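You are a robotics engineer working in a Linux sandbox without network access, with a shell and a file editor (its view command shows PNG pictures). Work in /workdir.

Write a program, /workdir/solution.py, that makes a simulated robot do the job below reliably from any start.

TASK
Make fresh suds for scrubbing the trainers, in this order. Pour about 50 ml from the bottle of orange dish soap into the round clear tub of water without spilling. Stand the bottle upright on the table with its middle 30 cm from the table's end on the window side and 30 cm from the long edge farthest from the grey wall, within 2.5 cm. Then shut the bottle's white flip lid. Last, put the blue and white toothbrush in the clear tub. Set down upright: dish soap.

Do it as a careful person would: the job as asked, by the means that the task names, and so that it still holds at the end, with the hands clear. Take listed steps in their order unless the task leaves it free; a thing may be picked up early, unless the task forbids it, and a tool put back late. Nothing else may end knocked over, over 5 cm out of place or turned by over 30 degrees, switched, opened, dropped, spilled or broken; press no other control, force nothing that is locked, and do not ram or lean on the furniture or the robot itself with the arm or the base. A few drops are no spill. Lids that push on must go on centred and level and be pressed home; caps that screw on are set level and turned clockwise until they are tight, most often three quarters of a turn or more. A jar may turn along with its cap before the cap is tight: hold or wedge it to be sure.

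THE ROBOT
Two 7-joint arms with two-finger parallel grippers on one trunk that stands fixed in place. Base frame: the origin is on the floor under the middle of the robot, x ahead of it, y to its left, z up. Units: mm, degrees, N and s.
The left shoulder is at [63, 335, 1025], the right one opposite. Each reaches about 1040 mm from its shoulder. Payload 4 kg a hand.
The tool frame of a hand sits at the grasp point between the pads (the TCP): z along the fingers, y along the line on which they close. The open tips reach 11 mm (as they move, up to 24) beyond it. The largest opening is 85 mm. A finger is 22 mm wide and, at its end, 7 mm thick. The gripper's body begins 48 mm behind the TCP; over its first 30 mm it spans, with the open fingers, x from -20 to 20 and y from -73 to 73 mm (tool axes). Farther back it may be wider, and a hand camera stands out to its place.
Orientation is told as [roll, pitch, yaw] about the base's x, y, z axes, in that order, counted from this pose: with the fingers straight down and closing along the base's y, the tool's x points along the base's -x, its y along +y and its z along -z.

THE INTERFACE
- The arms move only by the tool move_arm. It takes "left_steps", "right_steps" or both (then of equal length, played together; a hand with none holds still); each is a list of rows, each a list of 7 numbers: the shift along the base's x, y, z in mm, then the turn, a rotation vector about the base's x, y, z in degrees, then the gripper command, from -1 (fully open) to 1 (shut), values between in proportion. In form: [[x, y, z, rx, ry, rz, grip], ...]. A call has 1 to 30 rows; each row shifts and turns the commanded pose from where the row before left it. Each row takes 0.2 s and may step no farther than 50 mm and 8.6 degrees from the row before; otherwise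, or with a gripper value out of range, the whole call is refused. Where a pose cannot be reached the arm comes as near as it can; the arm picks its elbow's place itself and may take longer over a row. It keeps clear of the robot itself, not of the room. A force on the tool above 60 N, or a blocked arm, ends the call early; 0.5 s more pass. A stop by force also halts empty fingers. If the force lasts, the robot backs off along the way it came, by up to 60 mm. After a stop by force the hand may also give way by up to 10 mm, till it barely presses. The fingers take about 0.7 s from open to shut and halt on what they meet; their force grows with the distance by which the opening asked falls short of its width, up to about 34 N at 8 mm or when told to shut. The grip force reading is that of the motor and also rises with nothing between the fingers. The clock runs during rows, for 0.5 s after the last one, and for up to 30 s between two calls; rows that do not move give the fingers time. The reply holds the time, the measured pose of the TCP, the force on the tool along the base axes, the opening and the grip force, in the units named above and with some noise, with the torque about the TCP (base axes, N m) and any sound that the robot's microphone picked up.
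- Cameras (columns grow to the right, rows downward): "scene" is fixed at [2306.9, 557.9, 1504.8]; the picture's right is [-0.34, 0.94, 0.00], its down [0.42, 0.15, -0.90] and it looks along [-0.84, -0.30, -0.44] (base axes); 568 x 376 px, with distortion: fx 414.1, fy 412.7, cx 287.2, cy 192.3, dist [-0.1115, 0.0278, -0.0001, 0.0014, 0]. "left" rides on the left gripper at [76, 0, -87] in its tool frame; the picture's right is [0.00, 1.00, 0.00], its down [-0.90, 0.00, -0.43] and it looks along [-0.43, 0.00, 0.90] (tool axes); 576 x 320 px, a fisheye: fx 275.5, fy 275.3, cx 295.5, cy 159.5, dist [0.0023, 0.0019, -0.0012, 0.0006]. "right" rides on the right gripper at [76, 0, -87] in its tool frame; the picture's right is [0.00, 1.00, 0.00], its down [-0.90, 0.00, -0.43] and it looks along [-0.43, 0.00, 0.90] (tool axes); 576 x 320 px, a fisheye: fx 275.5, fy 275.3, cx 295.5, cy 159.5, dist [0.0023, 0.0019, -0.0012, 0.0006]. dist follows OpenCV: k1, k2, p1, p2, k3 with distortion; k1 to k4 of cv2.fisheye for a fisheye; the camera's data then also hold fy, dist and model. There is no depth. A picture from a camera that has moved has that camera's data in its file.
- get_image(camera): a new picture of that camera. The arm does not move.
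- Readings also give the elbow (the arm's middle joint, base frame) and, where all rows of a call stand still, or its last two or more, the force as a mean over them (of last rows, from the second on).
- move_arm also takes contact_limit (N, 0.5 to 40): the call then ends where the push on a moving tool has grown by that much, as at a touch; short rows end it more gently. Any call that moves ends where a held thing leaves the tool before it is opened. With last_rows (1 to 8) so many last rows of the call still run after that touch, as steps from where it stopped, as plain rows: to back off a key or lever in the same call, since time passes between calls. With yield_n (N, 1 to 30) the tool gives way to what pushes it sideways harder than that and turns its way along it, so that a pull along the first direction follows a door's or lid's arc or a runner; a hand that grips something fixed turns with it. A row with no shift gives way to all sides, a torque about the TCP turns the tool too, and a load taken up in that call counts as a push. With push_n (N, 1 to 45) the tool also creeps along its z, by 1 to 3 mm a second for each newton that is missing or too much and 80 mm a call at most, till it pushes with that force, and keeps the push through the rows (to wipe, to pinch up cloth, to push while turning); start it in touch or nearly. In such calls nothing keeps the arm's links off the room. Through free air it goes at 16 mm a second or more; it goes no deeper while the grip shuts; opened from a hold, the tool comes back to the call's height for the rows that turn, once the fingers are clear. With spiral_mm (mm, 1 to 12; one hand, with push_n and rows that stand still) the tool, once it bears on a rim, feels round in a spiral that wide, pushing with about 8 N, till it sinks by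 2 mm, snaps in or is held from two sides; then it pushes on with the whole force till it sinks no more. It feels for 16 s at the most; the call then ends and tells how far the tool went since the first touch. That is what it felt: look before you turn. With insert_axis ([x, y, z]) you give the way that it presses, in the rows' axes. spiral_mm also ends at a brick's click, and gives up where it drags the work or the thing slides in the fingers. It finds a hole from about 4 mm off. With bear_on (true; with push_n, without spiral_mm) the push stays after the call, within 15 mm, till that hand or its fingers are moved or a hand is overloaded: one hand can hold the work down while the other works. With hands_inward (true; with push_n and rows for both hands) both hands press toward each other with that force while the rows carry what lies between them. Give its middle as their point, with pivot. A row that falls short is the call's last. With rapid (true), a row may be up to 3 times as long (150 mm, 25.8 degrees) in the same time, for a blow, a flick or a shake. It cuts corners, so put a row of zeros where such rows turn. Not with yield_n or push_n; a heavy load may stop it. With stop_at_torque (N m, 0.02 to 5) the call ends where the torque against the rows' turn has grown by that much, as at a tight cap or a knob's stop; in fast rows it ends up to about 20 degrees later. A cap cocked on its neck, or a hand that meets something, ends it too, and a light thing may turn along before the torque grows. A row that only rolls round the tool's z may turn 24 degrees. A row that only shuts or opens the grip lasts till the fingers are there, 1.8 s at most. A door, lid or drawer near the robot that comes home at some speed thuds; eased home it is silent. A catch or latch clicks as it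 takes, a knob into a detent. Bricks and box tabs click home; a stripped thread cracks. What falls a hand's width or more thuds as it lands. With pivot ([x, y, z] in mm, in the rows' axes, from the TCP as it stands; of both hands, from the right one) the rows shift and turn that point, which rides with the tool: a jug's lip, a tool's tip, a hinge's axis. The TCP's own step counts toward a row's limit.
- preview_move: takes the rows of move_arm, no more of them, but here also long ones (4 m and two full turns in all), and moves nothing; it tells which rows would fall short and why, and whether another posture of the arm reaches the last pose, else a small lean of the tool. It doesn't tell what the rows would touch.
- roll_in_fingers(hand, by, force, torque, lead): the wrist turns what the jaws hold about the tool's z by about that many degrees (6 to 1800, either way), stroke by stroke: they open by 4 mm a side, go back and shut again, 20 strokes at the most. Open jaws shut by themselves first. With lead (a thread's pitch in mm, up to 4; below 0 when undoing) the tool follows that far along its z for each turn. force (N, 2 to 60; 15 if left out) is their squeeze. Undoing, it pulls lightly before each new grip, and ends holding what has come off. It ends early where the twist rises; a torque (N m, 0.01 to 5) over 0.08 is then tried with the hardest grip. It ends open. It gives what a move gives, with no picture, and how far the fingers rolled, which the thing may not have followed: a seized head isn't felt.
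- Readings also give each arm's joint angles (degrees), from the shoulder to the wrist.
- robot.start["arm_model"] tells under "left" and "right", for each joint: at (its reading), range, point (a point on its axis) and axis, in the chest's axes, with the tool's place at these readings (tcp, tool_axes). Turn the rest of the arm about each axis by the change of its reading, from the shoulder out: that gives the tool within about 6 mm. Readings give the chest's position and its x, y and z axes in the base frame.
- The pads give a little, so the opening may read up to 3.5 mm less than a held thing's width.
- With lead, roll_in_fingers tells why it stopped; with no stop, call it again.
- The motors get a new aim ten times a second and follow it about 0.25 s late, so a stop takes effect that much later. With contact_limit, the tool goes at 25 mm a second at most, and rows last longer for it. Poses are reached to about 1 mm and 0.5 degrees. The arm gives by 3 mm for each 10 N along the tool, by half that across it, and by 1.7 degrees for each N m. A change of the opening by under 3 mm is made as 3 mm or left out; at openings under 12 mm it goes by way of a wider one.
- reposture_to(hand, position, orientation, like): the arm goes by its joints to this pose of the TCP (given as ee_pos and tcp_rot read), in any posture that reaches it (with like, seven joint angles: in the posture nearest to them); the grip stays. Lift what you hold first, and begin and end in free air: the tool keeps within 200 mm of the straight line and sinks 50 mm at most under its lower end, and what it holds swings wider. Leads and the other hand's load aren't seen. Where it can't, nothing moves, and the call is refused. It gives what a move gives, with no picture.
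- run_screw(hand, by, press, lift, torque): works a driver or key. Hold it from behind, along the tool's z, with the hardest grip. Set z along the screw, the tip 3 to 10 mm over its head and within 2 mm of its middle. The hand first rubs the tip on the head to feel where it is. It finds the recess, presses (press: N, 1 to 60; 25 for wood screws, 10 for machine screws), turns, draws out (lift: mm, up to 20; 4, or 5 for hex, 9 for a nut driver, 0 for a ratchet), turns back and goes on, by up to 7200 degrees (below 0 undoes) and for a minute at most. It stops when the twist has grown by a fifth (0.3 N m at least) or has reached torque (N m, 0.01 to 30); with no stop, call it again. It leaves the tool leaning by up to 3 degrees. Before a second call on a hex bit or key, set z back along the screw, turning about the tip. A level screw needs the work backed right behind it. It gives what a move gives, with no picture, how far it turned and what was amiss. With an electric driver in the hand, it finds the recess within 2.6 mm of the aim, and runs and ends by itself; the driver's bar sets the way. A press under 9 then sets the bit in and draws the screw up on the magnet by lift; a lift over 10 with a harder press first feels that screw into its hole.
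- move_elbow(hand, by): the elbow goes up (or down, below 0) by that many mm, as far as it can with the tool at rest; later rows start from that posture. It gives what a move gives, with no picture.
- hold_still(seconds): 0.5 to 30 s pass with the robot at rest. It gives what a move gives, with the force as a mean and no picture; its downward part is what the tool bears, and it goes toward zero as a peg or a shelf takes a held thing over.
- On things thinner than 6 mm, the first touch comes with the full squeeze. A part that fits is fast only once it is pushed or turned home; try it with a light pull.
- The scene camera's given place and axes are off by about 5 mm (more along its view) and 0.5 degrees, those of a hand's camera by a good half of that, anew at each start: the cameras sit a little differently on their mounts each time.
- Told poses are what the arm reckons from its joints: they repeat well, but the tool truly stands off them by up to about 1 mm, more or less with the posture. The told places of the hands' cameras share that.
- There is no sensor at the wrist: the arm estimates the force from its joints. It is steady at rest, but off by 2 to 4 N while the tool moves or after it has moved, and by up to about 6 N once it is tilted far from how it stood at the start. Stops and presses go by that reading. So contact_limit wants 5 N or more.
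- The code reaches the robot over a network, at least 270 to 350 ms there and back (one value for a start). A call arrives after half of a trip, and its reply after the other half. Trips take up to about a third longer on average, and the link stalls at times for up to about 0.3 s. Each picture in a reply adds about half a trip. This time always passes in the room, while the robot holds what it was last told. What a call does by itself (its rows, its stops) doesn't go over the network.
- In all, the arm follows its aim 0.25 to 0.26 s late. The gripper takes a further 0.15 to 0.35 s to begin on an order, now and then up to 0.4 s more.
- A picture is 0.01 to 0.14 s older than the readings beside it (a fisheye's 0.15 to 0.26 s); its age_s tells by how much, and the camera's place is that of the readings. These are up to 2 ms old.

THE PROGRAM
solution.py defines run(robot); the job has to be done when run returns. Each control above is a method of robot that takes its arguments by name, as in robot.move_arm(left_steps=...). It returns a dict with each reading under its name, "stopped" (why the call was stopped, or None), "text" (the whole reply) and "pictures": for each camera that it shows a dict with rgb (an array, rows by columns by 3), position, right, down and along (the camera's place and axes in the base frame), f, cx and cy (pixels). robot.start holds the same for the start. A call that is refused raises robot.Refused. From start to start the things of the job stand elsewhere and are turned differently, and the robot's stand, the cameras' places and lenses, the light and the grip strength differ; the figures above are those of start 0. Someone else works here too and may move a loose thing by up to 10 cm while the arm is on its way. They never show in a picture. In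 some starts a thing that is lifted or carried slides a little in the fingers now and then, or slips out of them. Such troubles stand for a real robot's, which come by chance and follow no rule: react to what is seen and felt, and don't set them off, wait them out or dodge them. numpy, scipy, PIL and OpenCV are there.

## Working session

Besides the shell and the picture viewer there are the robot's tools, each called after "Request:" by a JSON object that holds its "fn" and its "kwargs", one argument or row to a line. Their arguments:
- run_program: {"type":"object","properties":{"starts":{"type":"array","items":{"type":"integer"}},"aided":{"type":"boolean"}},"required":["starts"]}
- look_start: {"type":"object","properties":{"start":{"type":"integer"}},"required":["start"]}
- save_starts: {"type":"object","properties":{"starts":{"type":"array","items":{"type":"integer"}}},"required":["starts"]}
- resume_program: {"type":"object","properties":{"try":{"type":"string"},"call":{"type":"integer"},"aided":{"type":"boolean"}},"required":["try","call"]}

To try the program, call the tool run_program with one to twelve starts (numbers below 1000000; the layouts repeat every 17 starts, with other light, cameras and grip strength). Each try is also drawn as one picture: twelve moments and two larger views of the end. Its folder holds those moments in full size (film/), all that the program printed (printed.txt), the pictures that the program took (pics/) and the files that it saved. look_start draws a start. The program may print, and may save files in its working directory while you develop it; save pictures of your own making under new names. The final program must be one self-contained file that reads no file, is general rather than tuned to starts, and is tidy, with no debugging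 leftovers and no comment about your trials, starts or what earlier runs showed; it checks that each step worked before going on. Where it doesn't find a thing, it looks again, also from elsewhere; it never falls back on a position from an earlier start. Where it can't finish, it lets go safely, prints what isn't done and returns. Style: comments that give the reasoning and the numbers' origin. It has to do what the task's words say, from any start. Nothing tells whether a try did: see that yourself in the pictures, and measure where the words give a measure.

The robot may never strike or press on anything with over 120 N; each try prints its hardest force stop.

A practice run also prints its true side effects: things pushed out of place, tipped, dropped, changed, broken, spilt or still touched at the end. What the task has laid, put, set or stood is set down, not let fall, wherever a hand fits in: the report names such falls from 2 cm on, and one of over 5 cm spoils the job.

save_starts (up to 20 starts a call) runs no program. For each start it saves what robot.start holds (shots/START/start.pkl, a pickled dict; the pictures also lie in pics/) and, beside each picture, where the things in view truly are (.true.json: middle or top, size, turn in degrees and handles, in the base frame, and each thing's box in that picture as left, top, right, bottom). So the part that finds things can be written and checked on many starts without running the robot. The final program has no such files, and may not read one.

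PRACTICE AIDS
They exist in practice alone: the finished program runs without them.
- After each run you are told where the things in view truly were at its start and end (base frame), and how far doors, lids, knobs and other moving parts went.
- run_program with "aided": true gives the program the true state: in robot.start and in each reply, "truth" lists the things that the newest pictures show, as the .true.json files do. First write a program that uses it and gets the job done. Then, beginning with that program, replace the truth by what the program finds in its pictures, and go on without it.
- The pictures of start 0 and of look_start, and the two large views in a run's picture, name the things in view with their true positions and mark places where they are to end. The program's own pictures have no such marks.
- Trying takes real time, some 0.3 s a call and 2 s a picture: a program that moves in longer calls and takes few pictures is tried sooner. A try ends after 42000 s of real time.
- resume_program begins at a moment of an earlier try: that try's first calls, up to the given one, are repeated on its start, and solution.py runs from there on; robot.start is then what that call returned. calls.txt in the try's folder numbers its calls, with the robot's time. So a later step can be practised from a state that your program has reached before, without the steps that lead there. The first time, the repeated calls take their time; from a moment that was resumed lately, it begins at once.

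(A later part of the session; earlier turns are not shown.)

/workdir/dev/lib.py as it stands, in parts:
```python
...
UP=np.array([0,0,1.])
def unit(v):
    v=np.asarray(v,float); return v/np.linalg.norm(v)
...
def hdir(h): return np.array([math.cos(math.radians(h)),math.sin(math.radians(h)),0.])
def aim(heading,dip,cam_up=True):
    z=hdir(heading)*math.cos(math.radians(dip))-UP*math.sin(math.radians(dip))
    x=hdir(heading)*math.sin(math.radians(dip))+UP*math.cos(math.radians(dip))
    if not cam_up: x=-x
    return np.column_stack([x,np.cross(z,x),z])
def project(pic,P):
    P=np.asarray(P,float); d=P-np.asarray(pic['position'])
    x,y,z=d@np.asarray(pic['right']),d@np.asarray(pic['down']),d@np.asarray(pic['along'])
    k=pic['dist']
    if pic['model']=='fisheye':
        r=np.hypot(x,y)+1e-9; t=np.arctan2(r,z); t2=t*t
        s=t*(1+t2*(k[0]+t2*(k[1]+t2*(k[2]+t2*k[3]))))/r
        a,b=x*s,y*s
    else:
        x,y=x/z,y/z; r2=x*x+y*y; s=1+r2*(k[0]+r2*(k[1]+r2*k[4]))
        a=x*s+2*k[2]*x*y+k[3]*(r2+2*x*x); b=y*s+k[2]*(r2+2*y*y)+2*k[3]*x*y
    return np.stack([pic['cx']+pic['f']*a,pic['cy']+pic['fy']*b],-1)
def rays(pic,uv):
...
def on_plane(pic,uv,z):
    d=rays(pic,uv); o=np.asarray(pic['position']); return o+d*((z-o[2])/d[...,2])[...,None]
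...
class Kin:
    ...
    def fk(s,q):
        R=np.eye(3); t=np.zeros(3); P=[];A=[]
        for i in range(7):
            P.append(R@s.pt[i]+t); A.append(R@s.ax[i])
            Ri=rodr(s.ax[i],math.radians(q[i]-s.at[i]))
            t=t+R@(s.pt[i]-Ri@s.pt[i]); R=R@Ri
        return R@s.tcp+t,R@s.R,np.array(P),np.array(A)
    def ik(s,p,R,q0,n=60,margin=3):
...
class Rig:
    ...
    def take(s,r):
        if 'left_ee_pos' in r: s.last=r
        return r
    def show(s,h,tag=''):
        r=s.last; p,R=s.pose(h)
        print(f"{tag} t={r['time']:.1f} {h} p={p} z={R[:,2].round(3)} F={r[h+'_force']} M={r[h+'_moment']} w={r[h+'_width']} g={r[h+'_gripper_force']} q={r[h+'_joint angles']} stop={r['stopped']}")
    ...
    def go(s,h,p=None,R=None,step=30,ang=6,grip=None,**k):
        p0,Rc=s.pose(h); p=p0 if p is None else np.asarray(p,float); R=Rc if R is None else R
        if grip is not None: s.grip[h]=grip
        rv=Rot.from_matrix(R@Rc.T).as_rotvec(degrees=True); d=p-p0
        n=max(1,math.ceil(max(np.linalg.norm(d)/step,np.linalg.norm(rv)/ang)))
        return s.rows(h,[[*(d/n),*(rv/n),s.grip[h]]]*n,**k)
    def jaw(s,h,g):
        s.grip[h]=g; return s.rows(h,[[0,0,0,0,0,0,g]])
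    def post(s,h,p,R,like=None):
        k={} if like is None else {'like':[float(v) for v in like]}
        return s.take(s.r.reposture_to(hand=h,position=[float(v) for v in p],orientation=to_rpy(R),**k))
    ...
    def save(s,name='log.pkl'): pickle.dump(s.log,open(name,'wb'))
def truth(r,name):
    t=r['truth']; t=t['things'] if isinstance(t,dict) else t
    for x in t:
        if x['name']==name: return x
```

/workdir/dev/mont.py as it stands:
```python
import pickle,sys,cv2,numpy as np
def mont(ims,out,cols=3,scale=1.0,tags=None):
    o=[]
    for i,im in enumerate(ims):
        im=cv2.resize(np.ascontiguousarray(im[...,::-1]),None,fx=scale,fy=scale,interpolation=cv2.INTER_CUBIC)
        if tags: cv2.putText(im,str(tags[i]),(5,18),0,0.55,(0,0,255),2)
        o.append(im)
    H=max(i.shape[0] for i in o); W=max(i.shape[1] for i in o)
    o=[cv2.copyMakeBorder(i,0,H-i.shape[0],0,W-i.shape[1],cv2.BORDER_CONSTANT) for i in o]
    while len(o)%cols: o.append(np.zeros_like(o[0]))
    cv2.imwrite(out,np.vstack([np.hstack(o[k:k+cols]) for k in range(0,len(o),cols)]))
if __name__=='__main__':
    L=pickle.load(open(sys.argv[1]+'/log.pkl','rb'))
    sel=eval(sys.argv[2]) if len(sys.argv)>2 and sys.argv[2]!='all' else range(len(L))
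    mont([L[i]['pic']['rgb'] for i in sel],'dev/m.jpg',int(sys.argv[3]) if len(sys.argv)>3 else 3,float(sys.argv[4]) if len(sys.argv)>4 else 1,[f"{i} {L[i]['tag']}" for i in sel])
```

View /workdir/dev/m.jpg

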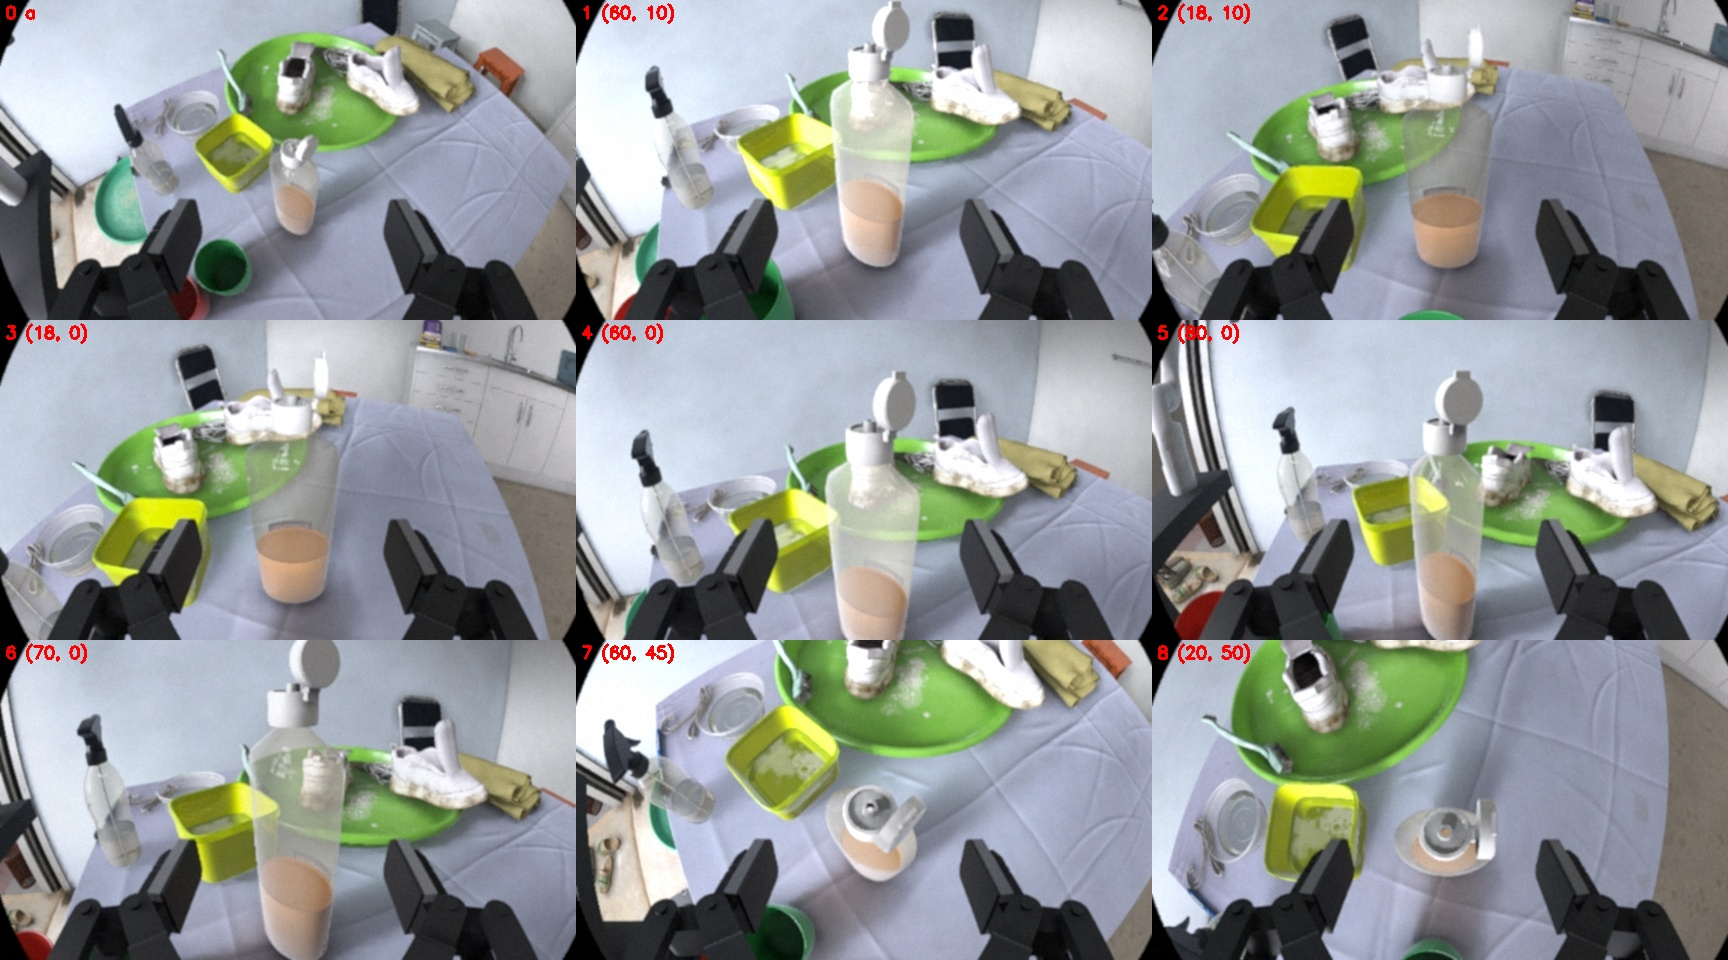

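```bash
cd /workdir; cat > dev/r1.py <<'E'
import sys; sys.path.insert(0,'dev')
from lib import *
from mont import mont
L=pickle.load(open('runs/002_start1/log.pkl','rb'))
b=np.array([796.,-109,720])
ims=[]
for i in [2,3,4,5,6]:
    pic=L[i]['pic']; d=b-pic['position']; d[2]=0; d=unit(d); s=np.cross(d,UP)
    k=3
    u,v=np.meshgrid(np.arange(-55,55,1/k),np.arange(300,-10,-1/k))
    P=b+u[...,None]*s+v[...,None]*UP
    uv=project(pic,P).astype(np.float32)
    im=cv2.remap(pic['rgb'],uv[...,0],uv[...,1],cv2.INTER_CUBIC)
    for z in range(0,300,10):
        y=int((300-z)*k); cv2.line(im,(0,y),(8 if z%50 else 20,y),(255,0,0),1)
        if z%50==0: cv2.putText(im,str(z),(20,y+4),0,0.4,(255,0,0),1)
    for x in range(-50,51,10): cv2.line(im,((x+55)*k,440),((x+55)*k,450),(255,0,0),1)
    ims.append(im)
mont(ims,'dev/m.jpg',5)
E
python3 dev/r1.py
```

```text
(no output)
```

View /workdir/dev/m.jpg

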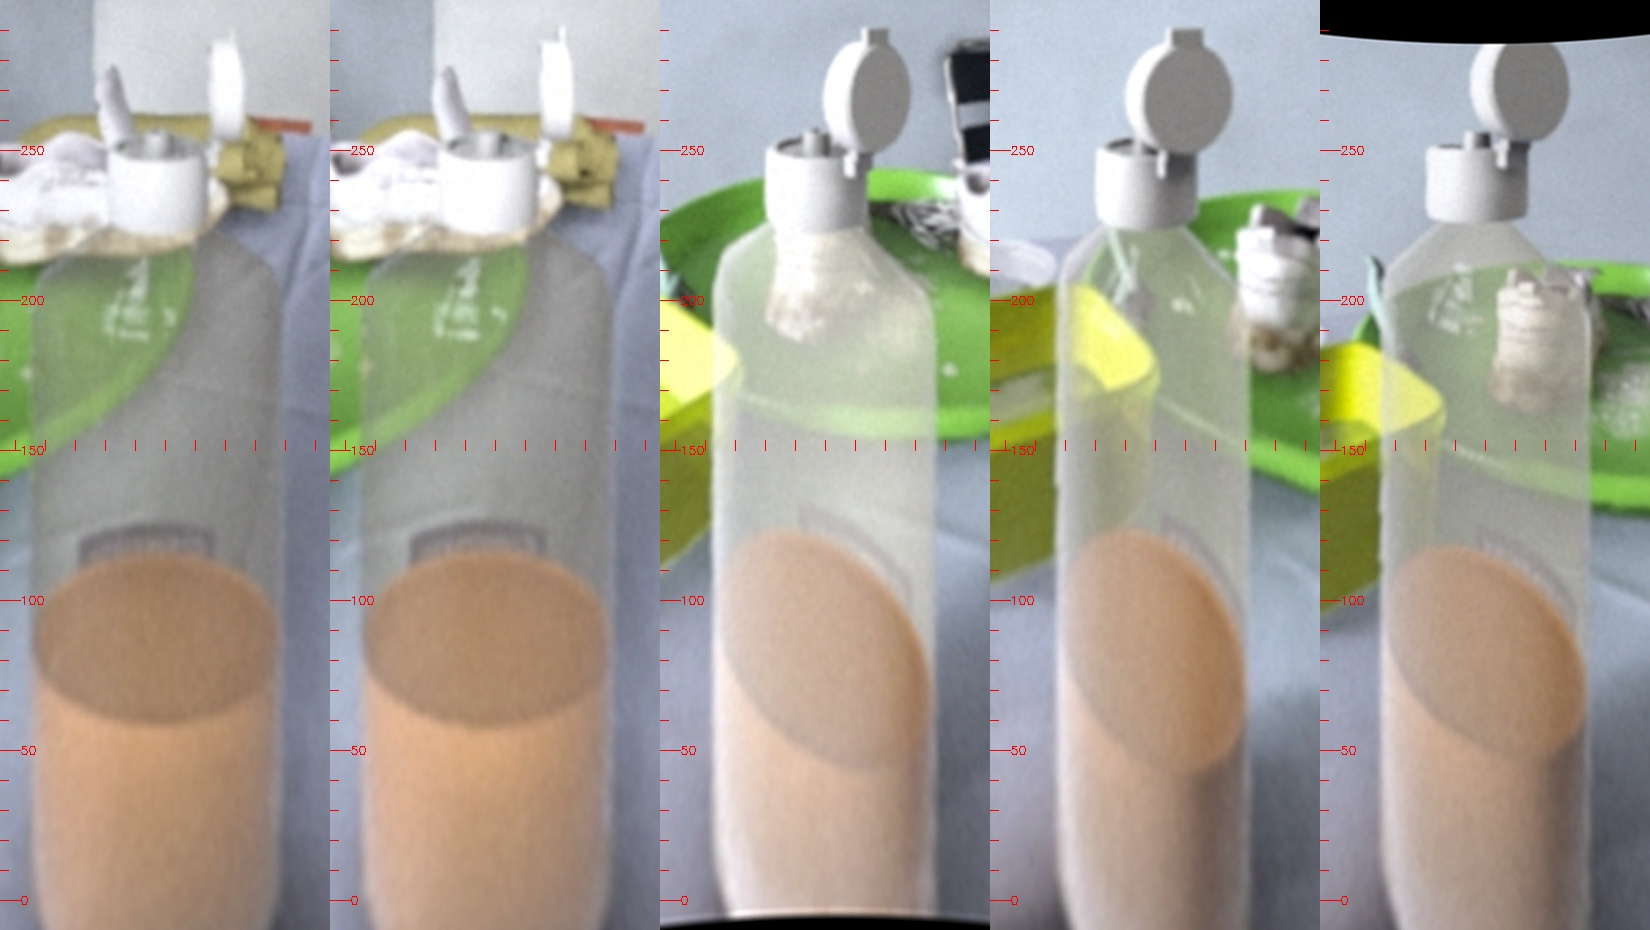

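```bash
cd /workdir
cat > dev/s1.py <<'E'
import sys; sys.path.insert(0,'dev')
from lib import *
st=pickle.load(open('shots/0/start.pkl','rb')); K=Kin(st,'right')
def spheres(q,G):
    p,R,P,A=K.fk(q); S=[]
    for t in np.linspace(0,1,8): S.append((*(P[3]+(P[5]-P[3])*t),48))
    for z in np.linspace(-310,-145,6): S.append((*(p+R[:,2]*z),47))
    for z in (-120,-95): S.append((*(p+R[:,2]*z),40))
    for y in(-45,0,45): S.append((*(p+R@[0,y,-65]),26))
    for y in(-38,38): S.append((*(p+R@[0,y,-30]),20)); S.append((*(p+R@[0,y,0]),14))
    S.append((*(p+R@[76,0,-100]),35))
    for h in np.linspace(15,200,8):
        for z in(-15,15): S.append((*(p+R@[h-G,0,z]),28))
    S.append((*(p+R@[240-G,0,0]),18)); S.append((*(p+R@[270-G,0,-24]),20))
    return np.array(S)
def dist_cyl(S,c,r,top):
    dr=np.hypot(S[:,0]-c[0],S[:,1]-c[1])-r; dz=S[:,2]-top
    return (np.where((dr>0)&(dz>0),np.hypot(dr,dz),np.maximum(dr,dz))-S[:,3]).min()
def clear(S,off):
    o=np.array(off); d={}
    d['spr']=min(dist_cyl(S,o+[576,108],36,880),dist_cyl(S,o+[582,72],14,953),dist_cyl(S,o+[576,108],18,953),dist_cyl(S,o+[569,145],14,953))
    d['yel']=dist_cyl(S,o+[751,69],90,808); d['tub']=dist_cyl(S,o+[703,249],70,777); d['tray']=dist_cyl(S,o+[1050,200],250,800); d['shoe']=dist_cyl(S,o+[1050,200],190,860)
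    return d
def pose(tub,ph,beta,side,tilt,zs,G):
    a=hdir(ph)*math.sin(math.radians(tilt))+UP*math.cos(math.radians(tilt))
    n0=hdir(ph-90*side); dn=-hdir(ph)*math.cos(math.radians(tilt))*-1-UP*math.sin(math.radians(tilt))
    n=n0*math.cos(math.radians(beta))+dn*math.sin(math.radians(beta))
    R=np.column_stack([a,np.cross(n,a),n])
    return np.array([*tub,zs])-a*(254-G),R
if __name__=='__main__':
  G=150
  seeds=[[-20,70,-20,60,-60,50,100],[-30,60,30,60,-100,50,0],[-50,70,-40,60,0,30,0],[-30,60,0,60,0,-30,0]]
  for off in [(0,0),(100,50),(50,100),(0,-100)]:
    res=[]
    for side in(1,-1):
      for ph in range(-180,180,10):
        for beta in (0,15,30,45,60):
            p,R=pose(np.array([703,249])+off,ph,beta,side,100,865,G)
            w=p-R[:,2]*309.5
            if np.linalg.norm(w-[60,-330,1025])>722: continue
            for s in seeds:
                q,ok=K.ik(p,R,s)
                if ok: break
            if not ok: continue
            d=clear(spheres(q,G),off)
            res.append((round(d['spr']),side,ph,beta,round(np.linalg.norm(w-[60,-330,1025])),{k:round(v) for k,v in d.items()},q.round().tolist()))
    res.sort(key=lambda r:-r[0]); print(off)
    for sd in(1,-1):
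        for r in [r for r in res if r[1]==sd][:6]: print('  ',r)
E
python3 dev/s1.py; ls runs/002_start1/film
```

```text
(0, 0)
   (72, 1, 130, 60, 721, {'spr': 72, 'yel': 37, 'tub': 57, 'tray': 47, 'shoe': 23}, [41.0, 70.0, 19.0, 23.0, -11.0, 56.0, 97.0])
   (68, 1, 150, 45, 693, {'spr': 68, 'yel': 38, 'tub': 59, 'tray': 44, 'shoe': -1}, [31.0, 67.0, -2.0, 39.0, -24.0, 32.0, 139.0])
   (64, 1, 160, 30, 691, {'spr': 64, 'yel': 40, 'tub': 62, 'tray': 37, 'shoe': -2}, [17.0, 76.0, -34.0, 39.0, -25.0, 26.0, 172.0])
   (60, 1, 120, 60, 713, {'spr': 60, 'yel': 35, 'tub': 57, 'tray': 53, 'shoe': 56}, [46.0, 68.0, 25.0, 29.0, -11.0, 56.0, 85.0])
   (58, 1, 140, 45, 668, {'spr': 58, 'yel': 35, 'tub': 59, 'tray': 46, 'shoe': 4}, [37.0, 63.0, 8.0, 50.0, -26.0, 23.0, 128.0])
   (54, 1, 160, 15, 682, {'spr': 54, 'yel': 23, 'tub': 66, 'tray': 33, 'shoe': 1}, [6.0, 94.0, -83.0, 43.0, 20.0, 19.0, 172.0])
   (69, -1, -80, 0, 718, {'spr': 69, 'yel': 81, 'tub': 59, 'tray': 102, 'shoe': 140}, [53.0, 102.0, -88.0, 24.0, -172.0, 68.0, 157.0])
   (68, -1, -80, 30, 709, {'spr': 68, 'yel': 85, 'tub': 62, 'tray': 100, 'shoe': 141}, [69.0, 79.0, 45.0, 32.0, -172.0, -33.0, 14.0])
   (66, -1, -80, 15, 702, {'spr': 66, 'yel': 83, 'tub': 66, 'tray': 101, 'shoe': 140}, [77.0, 89.0, 69.0, 37.0, -172.0, -29.0, -7.0])
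   (64, -1, -70, 45, 705, {'spr': 64, 'yel': 85, 'tub': 59, 'tray': 109, 'shoe': 148}, [58.0, 70.0, 16.0, 34.0, -172.0, -35.0, 43.0])
   (57, -1, -40, 60, 716, {'spr': 57, 'yel': 85, 'tub': 57, 'tray': 103, 'shoe': 133}, [52.0, 70.0, 36.0, 28.0, -52.0, 61.0, -73.0])
   (56, -1, -60, 45, 677, {'spr': 56, 'yel': 83, 'tub': 59, 'tray': 110, 'shoe': 144}, [54.0, 64.0, 7.0, 46.0, -172.0, -25.0, 57.0])
(100, 50)
   (20, 1, 140, 0, 717, {'spr': 20, 'yel': 5, 'tub': 59, 'tray': 34, 'shoe': 12}, [26.0, 91.0, -6.0, 26.0, -133.0, 33.0, -116.0])
   (11, 1, 140, 15, 710, {'spr': 11, 'yel': 23, 'tub': 66, 'tray': 38, 'shoe': 9}, [19.0, 90.0, -60.0, 29.0, -8.0, 3.0, 172.0])
   (-7, 1, 130, 30, 709, {'spr': -7, 'yel': 29, 'tub': 62, 'tray': 51, 'shoe': 23}, [39.0, 76.0, 21.0, 31.0, -44.0, 15.0, 127.0])
   (-16, 1, 130, 0, 686, {'spr': -16, 'yel': 5, 'tub': 59, 'tray': 40, 'shoe': 27}, [15.0, 106.0, -99.0, 41.0, 39.0, -17.0, 167.0])
   (-20, 1, 120, 30, 697, {'spr': -20, 'yel': 29, 'tub': 62, 'tray': 56, 'shoe': 53}, [50.0, 77.0, 47.0, 39.0, -54.0, 16.0, 109.0])
   (-26, 1, 130, 15, 683, {'spr': -26, 'yel': 23, 'tub': 66, 'tray': 46, 'shoe': 24}, [18.0, 86.0, -55.0, 43.0, -17.0, -17.0, 172.0])
   (36, -1, -60, 0, 719, {'spr': 36, 'yel': 73, 'tub': 59, 'tray': 107, 'shoe': 151}, [44.0, 100.0, -74.0, 23.0, -172.0, 40.0, 146.0])
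   (36, -1, -60, 15, 712, {'spr': 36, 'yel': 76, 'tub': 66, 'tray': 109, 'shoe': 150}, [63.0, 87.0, 58.0, 31.0, -172.0, -4.0, 10.0])
   (26, -1, -50, 15, 684, {'spr': 26, 'yel': 74, 'tub': 66, 'tray': 105, 'shoe': 145}, [59.0, 80.0, 38.0, 45.0, -172.0, 15.0, 34.0])
   (24, -1, -50, 0, 687, {'spr': 24, 'yel': 71, 'tub': 59, 'tray': 103, 'shoe': 146}, [35.0, 93.0, -54.0, 41.0, -172.0, 39.0, 128.0])
   (23, -1, -50, 30, 710, {'spr': 23, 'yel': 77, 'tub': 62, 'tray': 106, 'shoe': 143}, [46.0, 76.0, -3.0, 30.0, -171.0, -13.0, 72.0])
   (7, -1, -40, 0, 668, {'spr': 7, 'yel': 69, 'tub': 59, 'tray': 99, 'shoe': 141}, [28.0, 90.0, -51.0, 49.0, -155.0, 34.0, 113.0])
(50, 100)
   (20, 1, 140, 0, 700, {'spr': 20, 'yel': 5, 'tub': 59, 'tray': 34, 'shoe': 12}, [22.0, 111.0, -122.0, 35.0, 56.0, -1.0, 172.0])
   (19, 1, 140, 30, 718, {'spr': 19, 'yel': 29, 'tub': 62, 'tray': 44, 'shoe': 6}, [39.0, 78.0, 12.0, 25.0, -43.0, 19.0, 136.0])
   (11, 1, 140, 15, 694, {'spr': 11, 'yel': 23, 'tub': 66, 'tray': 38, 'shoe': 9}, [21.0, 88.0, -58.0, 38.0, -11.0, -7.0, 172.0])
   (-7, 1, 130, 30, 699, {'spr': -7, 'yel': 29, 'tub': 62, 'tray': 51, 'shoe': 23}, [49.0, 75.0, 34.0, 37.0, -58.0, 14.0, 127.0])
   (-16, 1, 130, 0, 674, {'spr': -16, 'yel': 5, 'tub': 59, 'tray': 40, 'shoe': 27}, [18.0, 103.0, -87.0, 46.0, 29.0, -28.0, 166.0])
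   (-20, 1, 120, 30, 692, {'spr': -20, 'yel': 29, 'tub': 62, 'tray': 56, 'shoe': 53}, [60.0, 80.0, 63.0, 41.0, -66.0, 20.0, 105.0])
   (26, -1, -50, 15, 691, {'spr': 26, 'yel': 74, 'tub': 66, 'tray': 105, 'shoe': 145}, [68.0, 83.0, 51.0, 42.0, -172.0, 9.0, 19.0])
   (24, -1, -50, 0, 696, {'spr': 24, 'yel': 71, 'tub': 59, 'tray': 103, 'shoe': 146}, [41.0, 96.0, -65.0, 37.0, -172.0, 41.0, 139.0])
   (23, -1, -50, 30, 715, {'spr': 23, 'yel': 78, 'tub': 62, 'tray': 106, 'shoe': 143}, [53.0, 78.0, 7.0, 27.0, -172.0, -16.0, 62.0])
   (7, -1, -40, 0, 671, {'spr': 7, 'yel': 69, 'tub': 59, 'tray': 99, 'shoe': 141}, [35.0, 91.0, -51.0, 47.0, -164.0, 37.0, 119.0])
   (-2, -1, -40, 15, 670, {'spr': -2, 'yel': 72, 'tub': 66, 'tray': 101, 'shoe': 140}, [51.0, 74.0, 4.0, 49.0, -169.0, 20.0, 67.0])
   (-5, -1, -40, 30, 698, {'spr': -5, 'yel': 76, 'tub': 62, 'tray': 102, 'shoe': 138}, [42.0, 76.0, -25.0, 36.0, -146.0, -11.0, 70.0])
(0, -100)
   (91, 1, 170, 45, 718, {'spr': 91, 'yel': 57, 'tub': 59, 'tray': 43, 'shoe': -6}, [18.0, 74.0, -17.0, 25.0, -23.0, 54.0, 166.0])
   (83, 1, 150, 60, 702, {'spr': 83, 'yel': 44, 'tub': 57, 'tray': 42, 'shoe': -3}, [28.0, 65.0, 1.0, 35.0, -12.0, 50.0, 131.0])
   (79, 1, 160, 45, 681, {'spr': 79, 'yel': 46, 'tub': 59, 'tray': 43, 'shoe': -5}, [17.0, 66.0, -15.0, 44.0, -25.0, 37.0, 161.0])
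   (77, 1, 170, 30, 701, {'spr': 77, 'yel': 43, 'tub': 62, 'tray': 37, 'shoe': -3}, [23.0, 75.0, 24.0, 36.0, -90.0, 61.0, -163.0])
   (76, 1, 140, 60, 681, {'spr': 76, 'yel': 42, 'tub': 57, 'tray': 44, 'shoe': 2}, [31.0, 61.0, 7.0, 45.0, -12.0, 44.0, 120.0])
   (72, 1, 130, 60, 665, {'spr': 72, 'yel': 37, 'tub': 57, 'tray': 47, 'shoe': 23}, [36.0, 58.0, 14.0, 51.0, -11.0, 40.0, 107.0])
   (101, -1, -100, 15, 720, {'spr': 101, 'yel': 91, 'tub': 66, 'tray': 85, 'shoe': 121}, [52.0, 99.0, -111.0, 22.0, -172.0, 80.0, 171.0])
   (98, -1, -100, 30, 717, {'spr': 98, 'yel': 92, 'tub': 62, 'tray': 84, 'shoe': 122}, [66.0, 81.0, 51.0, 27.0, -172.0, -51.0, 3.0])
   (87, -1, -90, 0, 685, {'spr': 87, 'yel': 85, 'tub': 59, 'tray': 95, 'shoe': 130}, [43.0, 103.0, -88.0, 41.0, -172.0, 86.0, 159.0])
   (87, -1, -80, 60, 709, {'spr': 87, 'yel': 88, 'tub': 57, 'tray': 102, 'shoe': 147}, [47.0, 67.0, 4.0, 31.0, -172.0, -53.0, 47.0])
   (86, -1, -90, 45, 693, {'spr': 86, 'yel': 90, 'tub': 59, 'tray': 92, 'shoe': 134}, [60.0, 68.0, 29.0, 40.0, -172.0, -40.0, 24.0])
   (83, -1, -90, 15, 667, {'spr': 83, 'yel': 87, 'tub': 66, 'tray': 93, 'shoe': 130}, [80.0, 87.0, 71.0, 52.0, -172.0, -27.0, -11.0])
00_0s.png
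01_7s.png
02_7s.png
03_12s.png
04_18s.png
05_18s.png
06_23s.png
07_23s.png
08_29s.png
09_35s.png
10_35s.png
11_35s.png
```

View /workdir/runs/002_start1/film.png

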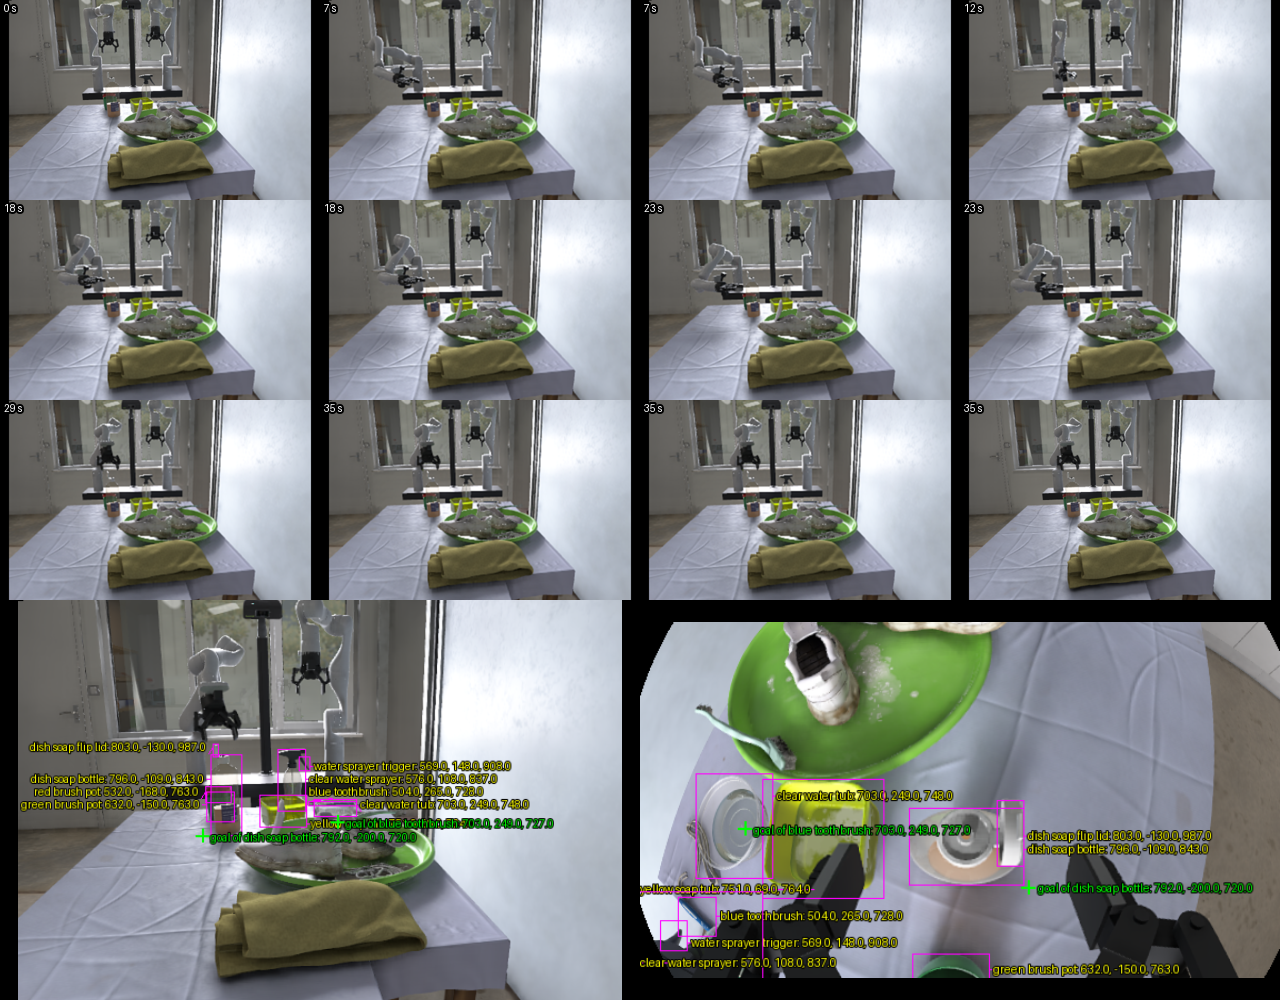

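```bash
cd /workdir; cat > dev/r2.py <<'E'
import sys; sys.path.insert(0,'dev')
from lib import *
from mont import mont
st=pickle.load(open('shots/0/start.pkl','rb'))
pic=st['pictures']['left']
print('wall',on_plane(pic,[[458,5],[440,130],[426,190]],0))
print('corners',on_plane(pic,[[74,143],[427,139],[250,137]],720))
pic=st['pictures']['scene']
print('scene corners',on_plane(pic,[[218,154],[402,179],[31,290],[237,356],[362,326]],720))
print('tray',on_plane(pic,[[388,220],[320,187],[330,260],[248,222]],775))
print('wall',on_plane(pic,[[483,370],[476,260]],0))
L=pickle.load(open('runs/002_start1/log.pkl','rb'))
def tri(obs):
    A=np.zeros((3,3));b=np.zeros(3)
    for p,uv in obs:
        d=rays(p,uv); M=np.eye(3)-np.outer(d,d); A+=M; b+=M@p['position']
    return np.linalg.solve(A,b)
print('insole',tri([(L[1]['pic'],[982-576,45]),(L[2]['pic'],[1427-1152,40]),(L[5]['pic'],[1618-1152,428-320])]))
print('brush end',tri([(L[1]['pic'],[790-576,75]),(L[2]['pic'],[1230-1152,135]),(L[8]['pic'],[1205-1152,718-640])]))
E
python3 dev/r2.py
cat > dev/e2.py <<'E'
def bottle_R(ph,tilt,beta,side,alpha):
    a=hdir(ph)*math.sin(math.radians(tilt))+UP*math.cos(math.radians(tilt))
    n0=hdir(ph-90*side); dn=hdir(ph)*math.cos(math.radians(tilt))-UP*math.sin(math.radians(tilt))
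    n=n0*math.cos(math.radians(beta))+dn*math.sin(math.radians(beta))
    z=n*math.cos(math.radians(alpha))-a*math.sin(math.radians(alpha)); x=a*math.cos(math.radians(alpha))+n*math.sin(math.radians(alpha))
    return a,np.column_stack([x,np.cross(z,x),z])
def look(cam,target,heading=None):
    d=unit(np.asarray(target,float)-cam); h=math.degrees(math.atan2(d[1],d[0])); dip=-math.degrees(math.asin(d[2]))
    R=aim(h,dip-25.5); return cam-R@[76,0,-87],R
def run(robot):
    g=Rig(robot)
    try:
        b=np.array(truth(robot.start,'dish soap bottle')['centre']); b[2]=720
        tub=np.array(truth(robot.start,'clear water tub')['centre']); tub[2]=720
        G=150; al=10
        p,R=look(tub+[-160,220,260],tub+[0,0,120]); r=g.post('left',p,R); g.show('left'); g.pic('left','tub')
        R=aim(80,al); T=b+[0,0,G]-R[:,2]*3
        r=g.post('right',T-R[:,2]*130+[0,0,150],R); g.show('right')
        g.go('right',T-R[:,2]*130+[0,0,20],R); g.show('right'); g.pic('right','pre')
        print(truth(g.log[-1],'dish soap bottle'))
        g.go('right',T,R,step=15); g.show('right'); g.pic('right','at')
        g.jaw('right',1.); g.show('right'); g.pic('right','shut'); print(truth(g.log[-1],'dish soap bottle'))
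        r=g.take(robot.hold_still(seconds=1)); print(r['right_mean force'])
        g.go('right',T+[0,0,30],R,step=10); g.show('right'); g.pic('right','lift'); print(truth(g.log[-1],'dish soap bottle'))
        r=g.take(robot.hold_still(seconds=1)); print(r['right_mean force'])
        g.go('right',T+[0,0,290],R); g.show('right')
        a,R=bottle_R(140,0,0,1,al)
        g.go('right',tub+[70,-70,440],R); g.show('right'); g.pic('right','over'); g.pic('left','over')
        for tilt,beta,zs in [(30,10,450),(50,20,350),(70,35,250),(80,45,200)]:
            a,R=bottle_R(140,tilt,beta,1,al)
            g.go('right',tub+[0,0,zs]-hdir(140)*15-a*(254-G),R); g.show('right',str(tilt)); g.pic('left',str(tilt)); print(truth(g.log[-1],'dish soap bottle'))
        for tilt in range(84,113,4):
            a,R=bottle_R(140,tilt,45,1,al)
            g.go('right',tub+[0,0,170]-hdir(140)*15-a*(254-G),R); g.show('right',str(tilt)); g.pic('left',str(tilt))
            for k in range(2):
                r=g.take(robot.hold_still(seconds=0.5)); print(r['time'],r['right_mean force'],r['right_moment'])
        g.pic('right','end'); print(r['text']); print(g.log[-1]['truth'])
        for tilt,beta,zs in [(70,35,250),(50,20,350),(0,0,400)]:
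            a,R=bottle_R(140,tilt,beta,1,al)
            g.go('right',tub+[0,0,zs]-hdir(140)*15-a*(254-G),R); g.show('right',str(tilt)); g.pic('left',str(tilt))
        g.pic('right','end')
    finally:
        g.save()
E
cat dev/lib.py dev/e2.py > solution.py
```

```text
wall [[  29.45595939  951.90116465    0.        ]
 [ 709.03080932  923.5354633     0.        ]
 [1088.8783518   917.26765894    0.        ]]
corners [[ 492.59766609 -497.76211409  720.        ]
 [ 491.53542127  452.49688416  720.        ]
 [ 489.77182102   33.8081398   720.        ]]
scene corners [[ 490.24717821 -485.4778228   720.        ]
 [ 491.16432797  472.28871999  720.        ]
 [1690.92539748 -480.65127592  720.        ]
 [1686.91113306  207.05913251  720.        ]
 [1485.66391381  470.81354788  720.        ]]
tray [[ 997.99029705  467.06395553  775.        ]
 [ 816.30070929  166.41560907  775.        ]
 [1300.87018653  333.68220331  775.        ]
 [1176.77754237    7.15107644  775.        ]]
wall [[837.82854538 964.70969505   0.        ]
 [-64.54492838 968.88430446   0.        ]]
insole [1140.95110765   53.75684926  923.83556887]
brush end [851.77402152 457.65131091 789.51803554]
```

Request:
{"fn": "run_program", "kwargs": {
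  "starts": [12],
  "aided": true
}}

```text
start 12: the program ran to its end; ended at 83 s after 65 calls; force stops 0; side effects: dish soap is still touched; picture: runs/003_start12/film.png
truly, at the start (base frame, mm): dish soap bottle middle [610.0, -117.0, 843.0], turned -72.0 degrees; clear water tub middle [703.0, 149.0, 748.0], turned 180.0 degrees; shoe washing table top [997.0, -115.0, 720.0], turned 180.0 degrees; dish soap flip lid middle [617.0, -138.0, 987.0], turned to 88.0 degrees (shut 0.0, open 150.0); blue toothbrush middle [567.0, 343.0, 728.0], turned 13.0 degrees; water sprayer trigger middle [569.0, 48.0, 908.0], turned to -0.0 degrees (shut 0.0, open 24.0); clear water sprayer middle [576.0, 8.0, 837.0], turned -80.0 degrees
truly, at the end (base frame, mm): dish soap bottle middle [721.0, 146.0, 986.0], turned -113.0 degrees; clear water tub middle [703.0, 149.0, 748.0], turned 180.0 degrees; dish soap flip lid middle [689.0, 100.0, 1120.0], turned to 87.8 degrees (shut 0.0, open 150.0); blue toothbrush middle [567.0, 343.0, 728.0], turned 13.0 degrees; beige shoelace middle [598.0, 244.0, 722.0]; beige shoelace middle [604.0, 239.0, 723.0]; water sprayer trigger middle [569.0, 48.0, 908.0], turned to -0.0 degrees (shut 0.0, open 24.0); clear water sprayer middle [576.0, 8.0, 837.0], turned -80.0 degrees; long shoe brush middle [846.0, 219.0, 762.0], turned -94.0 degrees; yellow soap tub middle [751.0, -31.0, 764.0], turned -163.0 degrees; white right trainer middle [1010.0, 150.0, 778.0], turned 50.0 degrees; green wash tray middle [1050.0, 111.0, 743.0], turned 180.0 degrees; white right trainer tongue middle [1083.0, 236.0, 782.0], turned to 150.0 degrees (shut 0.0, open 150.0)
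truly, parts that move: dish soap flip lid turns from 0 (shut) to 150 (open) degrees: 88 at the start, 87.8 to 88.1 on the way, 87.8 at the end; water sprayer trigger turns from 0 (shut) to 24 (open) degrees: -0 at the start, -0 to -0 on the way, -0 at the end; white right trainer tongue turns from 0 (shut) to 150 (open) degrees: 150 at the start, 150 to 150 on the way, 150 at the end; white left trainer tongue turns from 0 (shut) to 150 (open) degrees: 45.8 at the start, 45.8 to 45.8 on the way, 45.8 at the end
: 0, 'foot_top_z': [720.0, 737.0]}, {'name': 'beige shoelace', 'centre': [598.0, 244.0, 722.0], 'corners': [[598.0, 167.0, 722.0], [662.0, 279.0, 722.0], [646.0, 297.0, 722.0], [516.0, 253.0, 722.0]], 'top_z': 722.0}, {'name': 'beige shoelace', 'centre': [604.0, 239.0, 723.0], 'corners': [[591.0, 169.0, 723.0], [648.0, 251.0, 722.0], [646.0, 302.0, 725.0], [533.0, 264.0, 722.0]], 'top_z': 727.0}, {'name': 'long shoe brush', 'centre': [846.0, 219.0, 762.0], 'size': [265.0, 58.0, 24.0], 'yaw': -94.0, 'tilt': 51, 'foot_top_z': [712.0, 812.0]}, {'name': 'yellow soap tub', 'centre': [751.0, -31.0, 764.0], 'size': [131.0, 131.0, 88.0], 'yaw': -163.0, 'tilt': 0, 'foot_top_z': [720.0, 808.0]}, {'name': 'water sprayer trigger', 'centre': [569.0, 48.0, 908.0], 'handles': [[568.0, 56.0, 898.0]], 'moves': 'turns', 'axis': [-0.98, -0.17, 0.0], 'pivot': [572.0, 32.0, 932.0], 'now': -0.0, 'shut_open': [0.0, 24.0]}, {'name': 'clear water sprayer', 'centre': [576.0, 8.0, 837.0], 'size': [98.0, 67.0, 233.0], 'yaw': -80.0, 'tilt': 0, 'foot_top_z': [720.0, 953.0]}, {'name': 'white right trainer', 'centre': [1010.0, 150.0, 778.0], 'size': [260.0, 102.0, 108.0], 'yaw': 50.0, 'tilt': 0, 'foot_top_z': [724.0, 831.0]}, {'name': 'green wash tray', 'centre': [1050.0, 111.0, 743.0], 'size':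 [510.0, 510.0, 45.0], 'yaw': 180.0, 'tilt': 0, 'foot_top_z': [720.0, 765.0]}, {'name': 'white right trainer tongue', 'centre': [1083.0, 236.0, 782.0], 'handles': [[1104.0, 261.0, 774.0]], 'moves': 'turns', 'axis': [-0.77, 0.64, 0.0], 'pivot': [1048.0, 194.0, 781.0], 'now': 150.0, 'shut_open': [0.0, 150.0]}, {'name': 'green brush pot', 'centre': [632.0, -250.0, 763.0], 'size': [94.0, 92.0, 85.0], 'yaw': 180.0, 'tilt': 0, 'foot_top_z': [720.0, 805.0]}, {'name': 'white left trainer tongue', 'centre': [1170.0, -46.0, 869.0], 'handles': [[1165.0, -39.0, 901.0]], 'moves': 'turns', 'axis': [0.98, 0.11, 0.15], 'pivot': [1180.0, -70.0, 821.0], 'now': 45.8, 'shut_open': [0.0, 150.0]}]
70 t=76.6 right p=[789.   76.4 934.2] z=[ 0.502  0.638 -0.584] F=[3.2, -0.7, -4.3] M=[0.16, 0.19, 0.46] w=56.8 g=28.9 q=[17.0, 54.0, -6.2, 66.6, -63.9, 24.1, 157.8] stop=None
50 t=78.9 right p=[ 775.7   88.1 1002.3] z=[ 0.526  0.764 -0.373] F=[5.0, -2.3, -3.5] M=[0.06, 0.29, 0.81] w=56.8 g=28.9 q=[5.6, 52.9, -24.9, 73.8, -88.7, 21.4, 172.8] stop=None
0 t=82.0 right p=[ 715.4  138.9 1016.2] z=[ 0.637  0.751 -0.175] F=[6.0, -2.2, -2.8] M=[-0.18, -0.12, 0.86] w=56.8 g=28.4 q=[27.7, 47.6, 0.8, 91.8, -146.9, 43.7, 158.4] stop=None
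```

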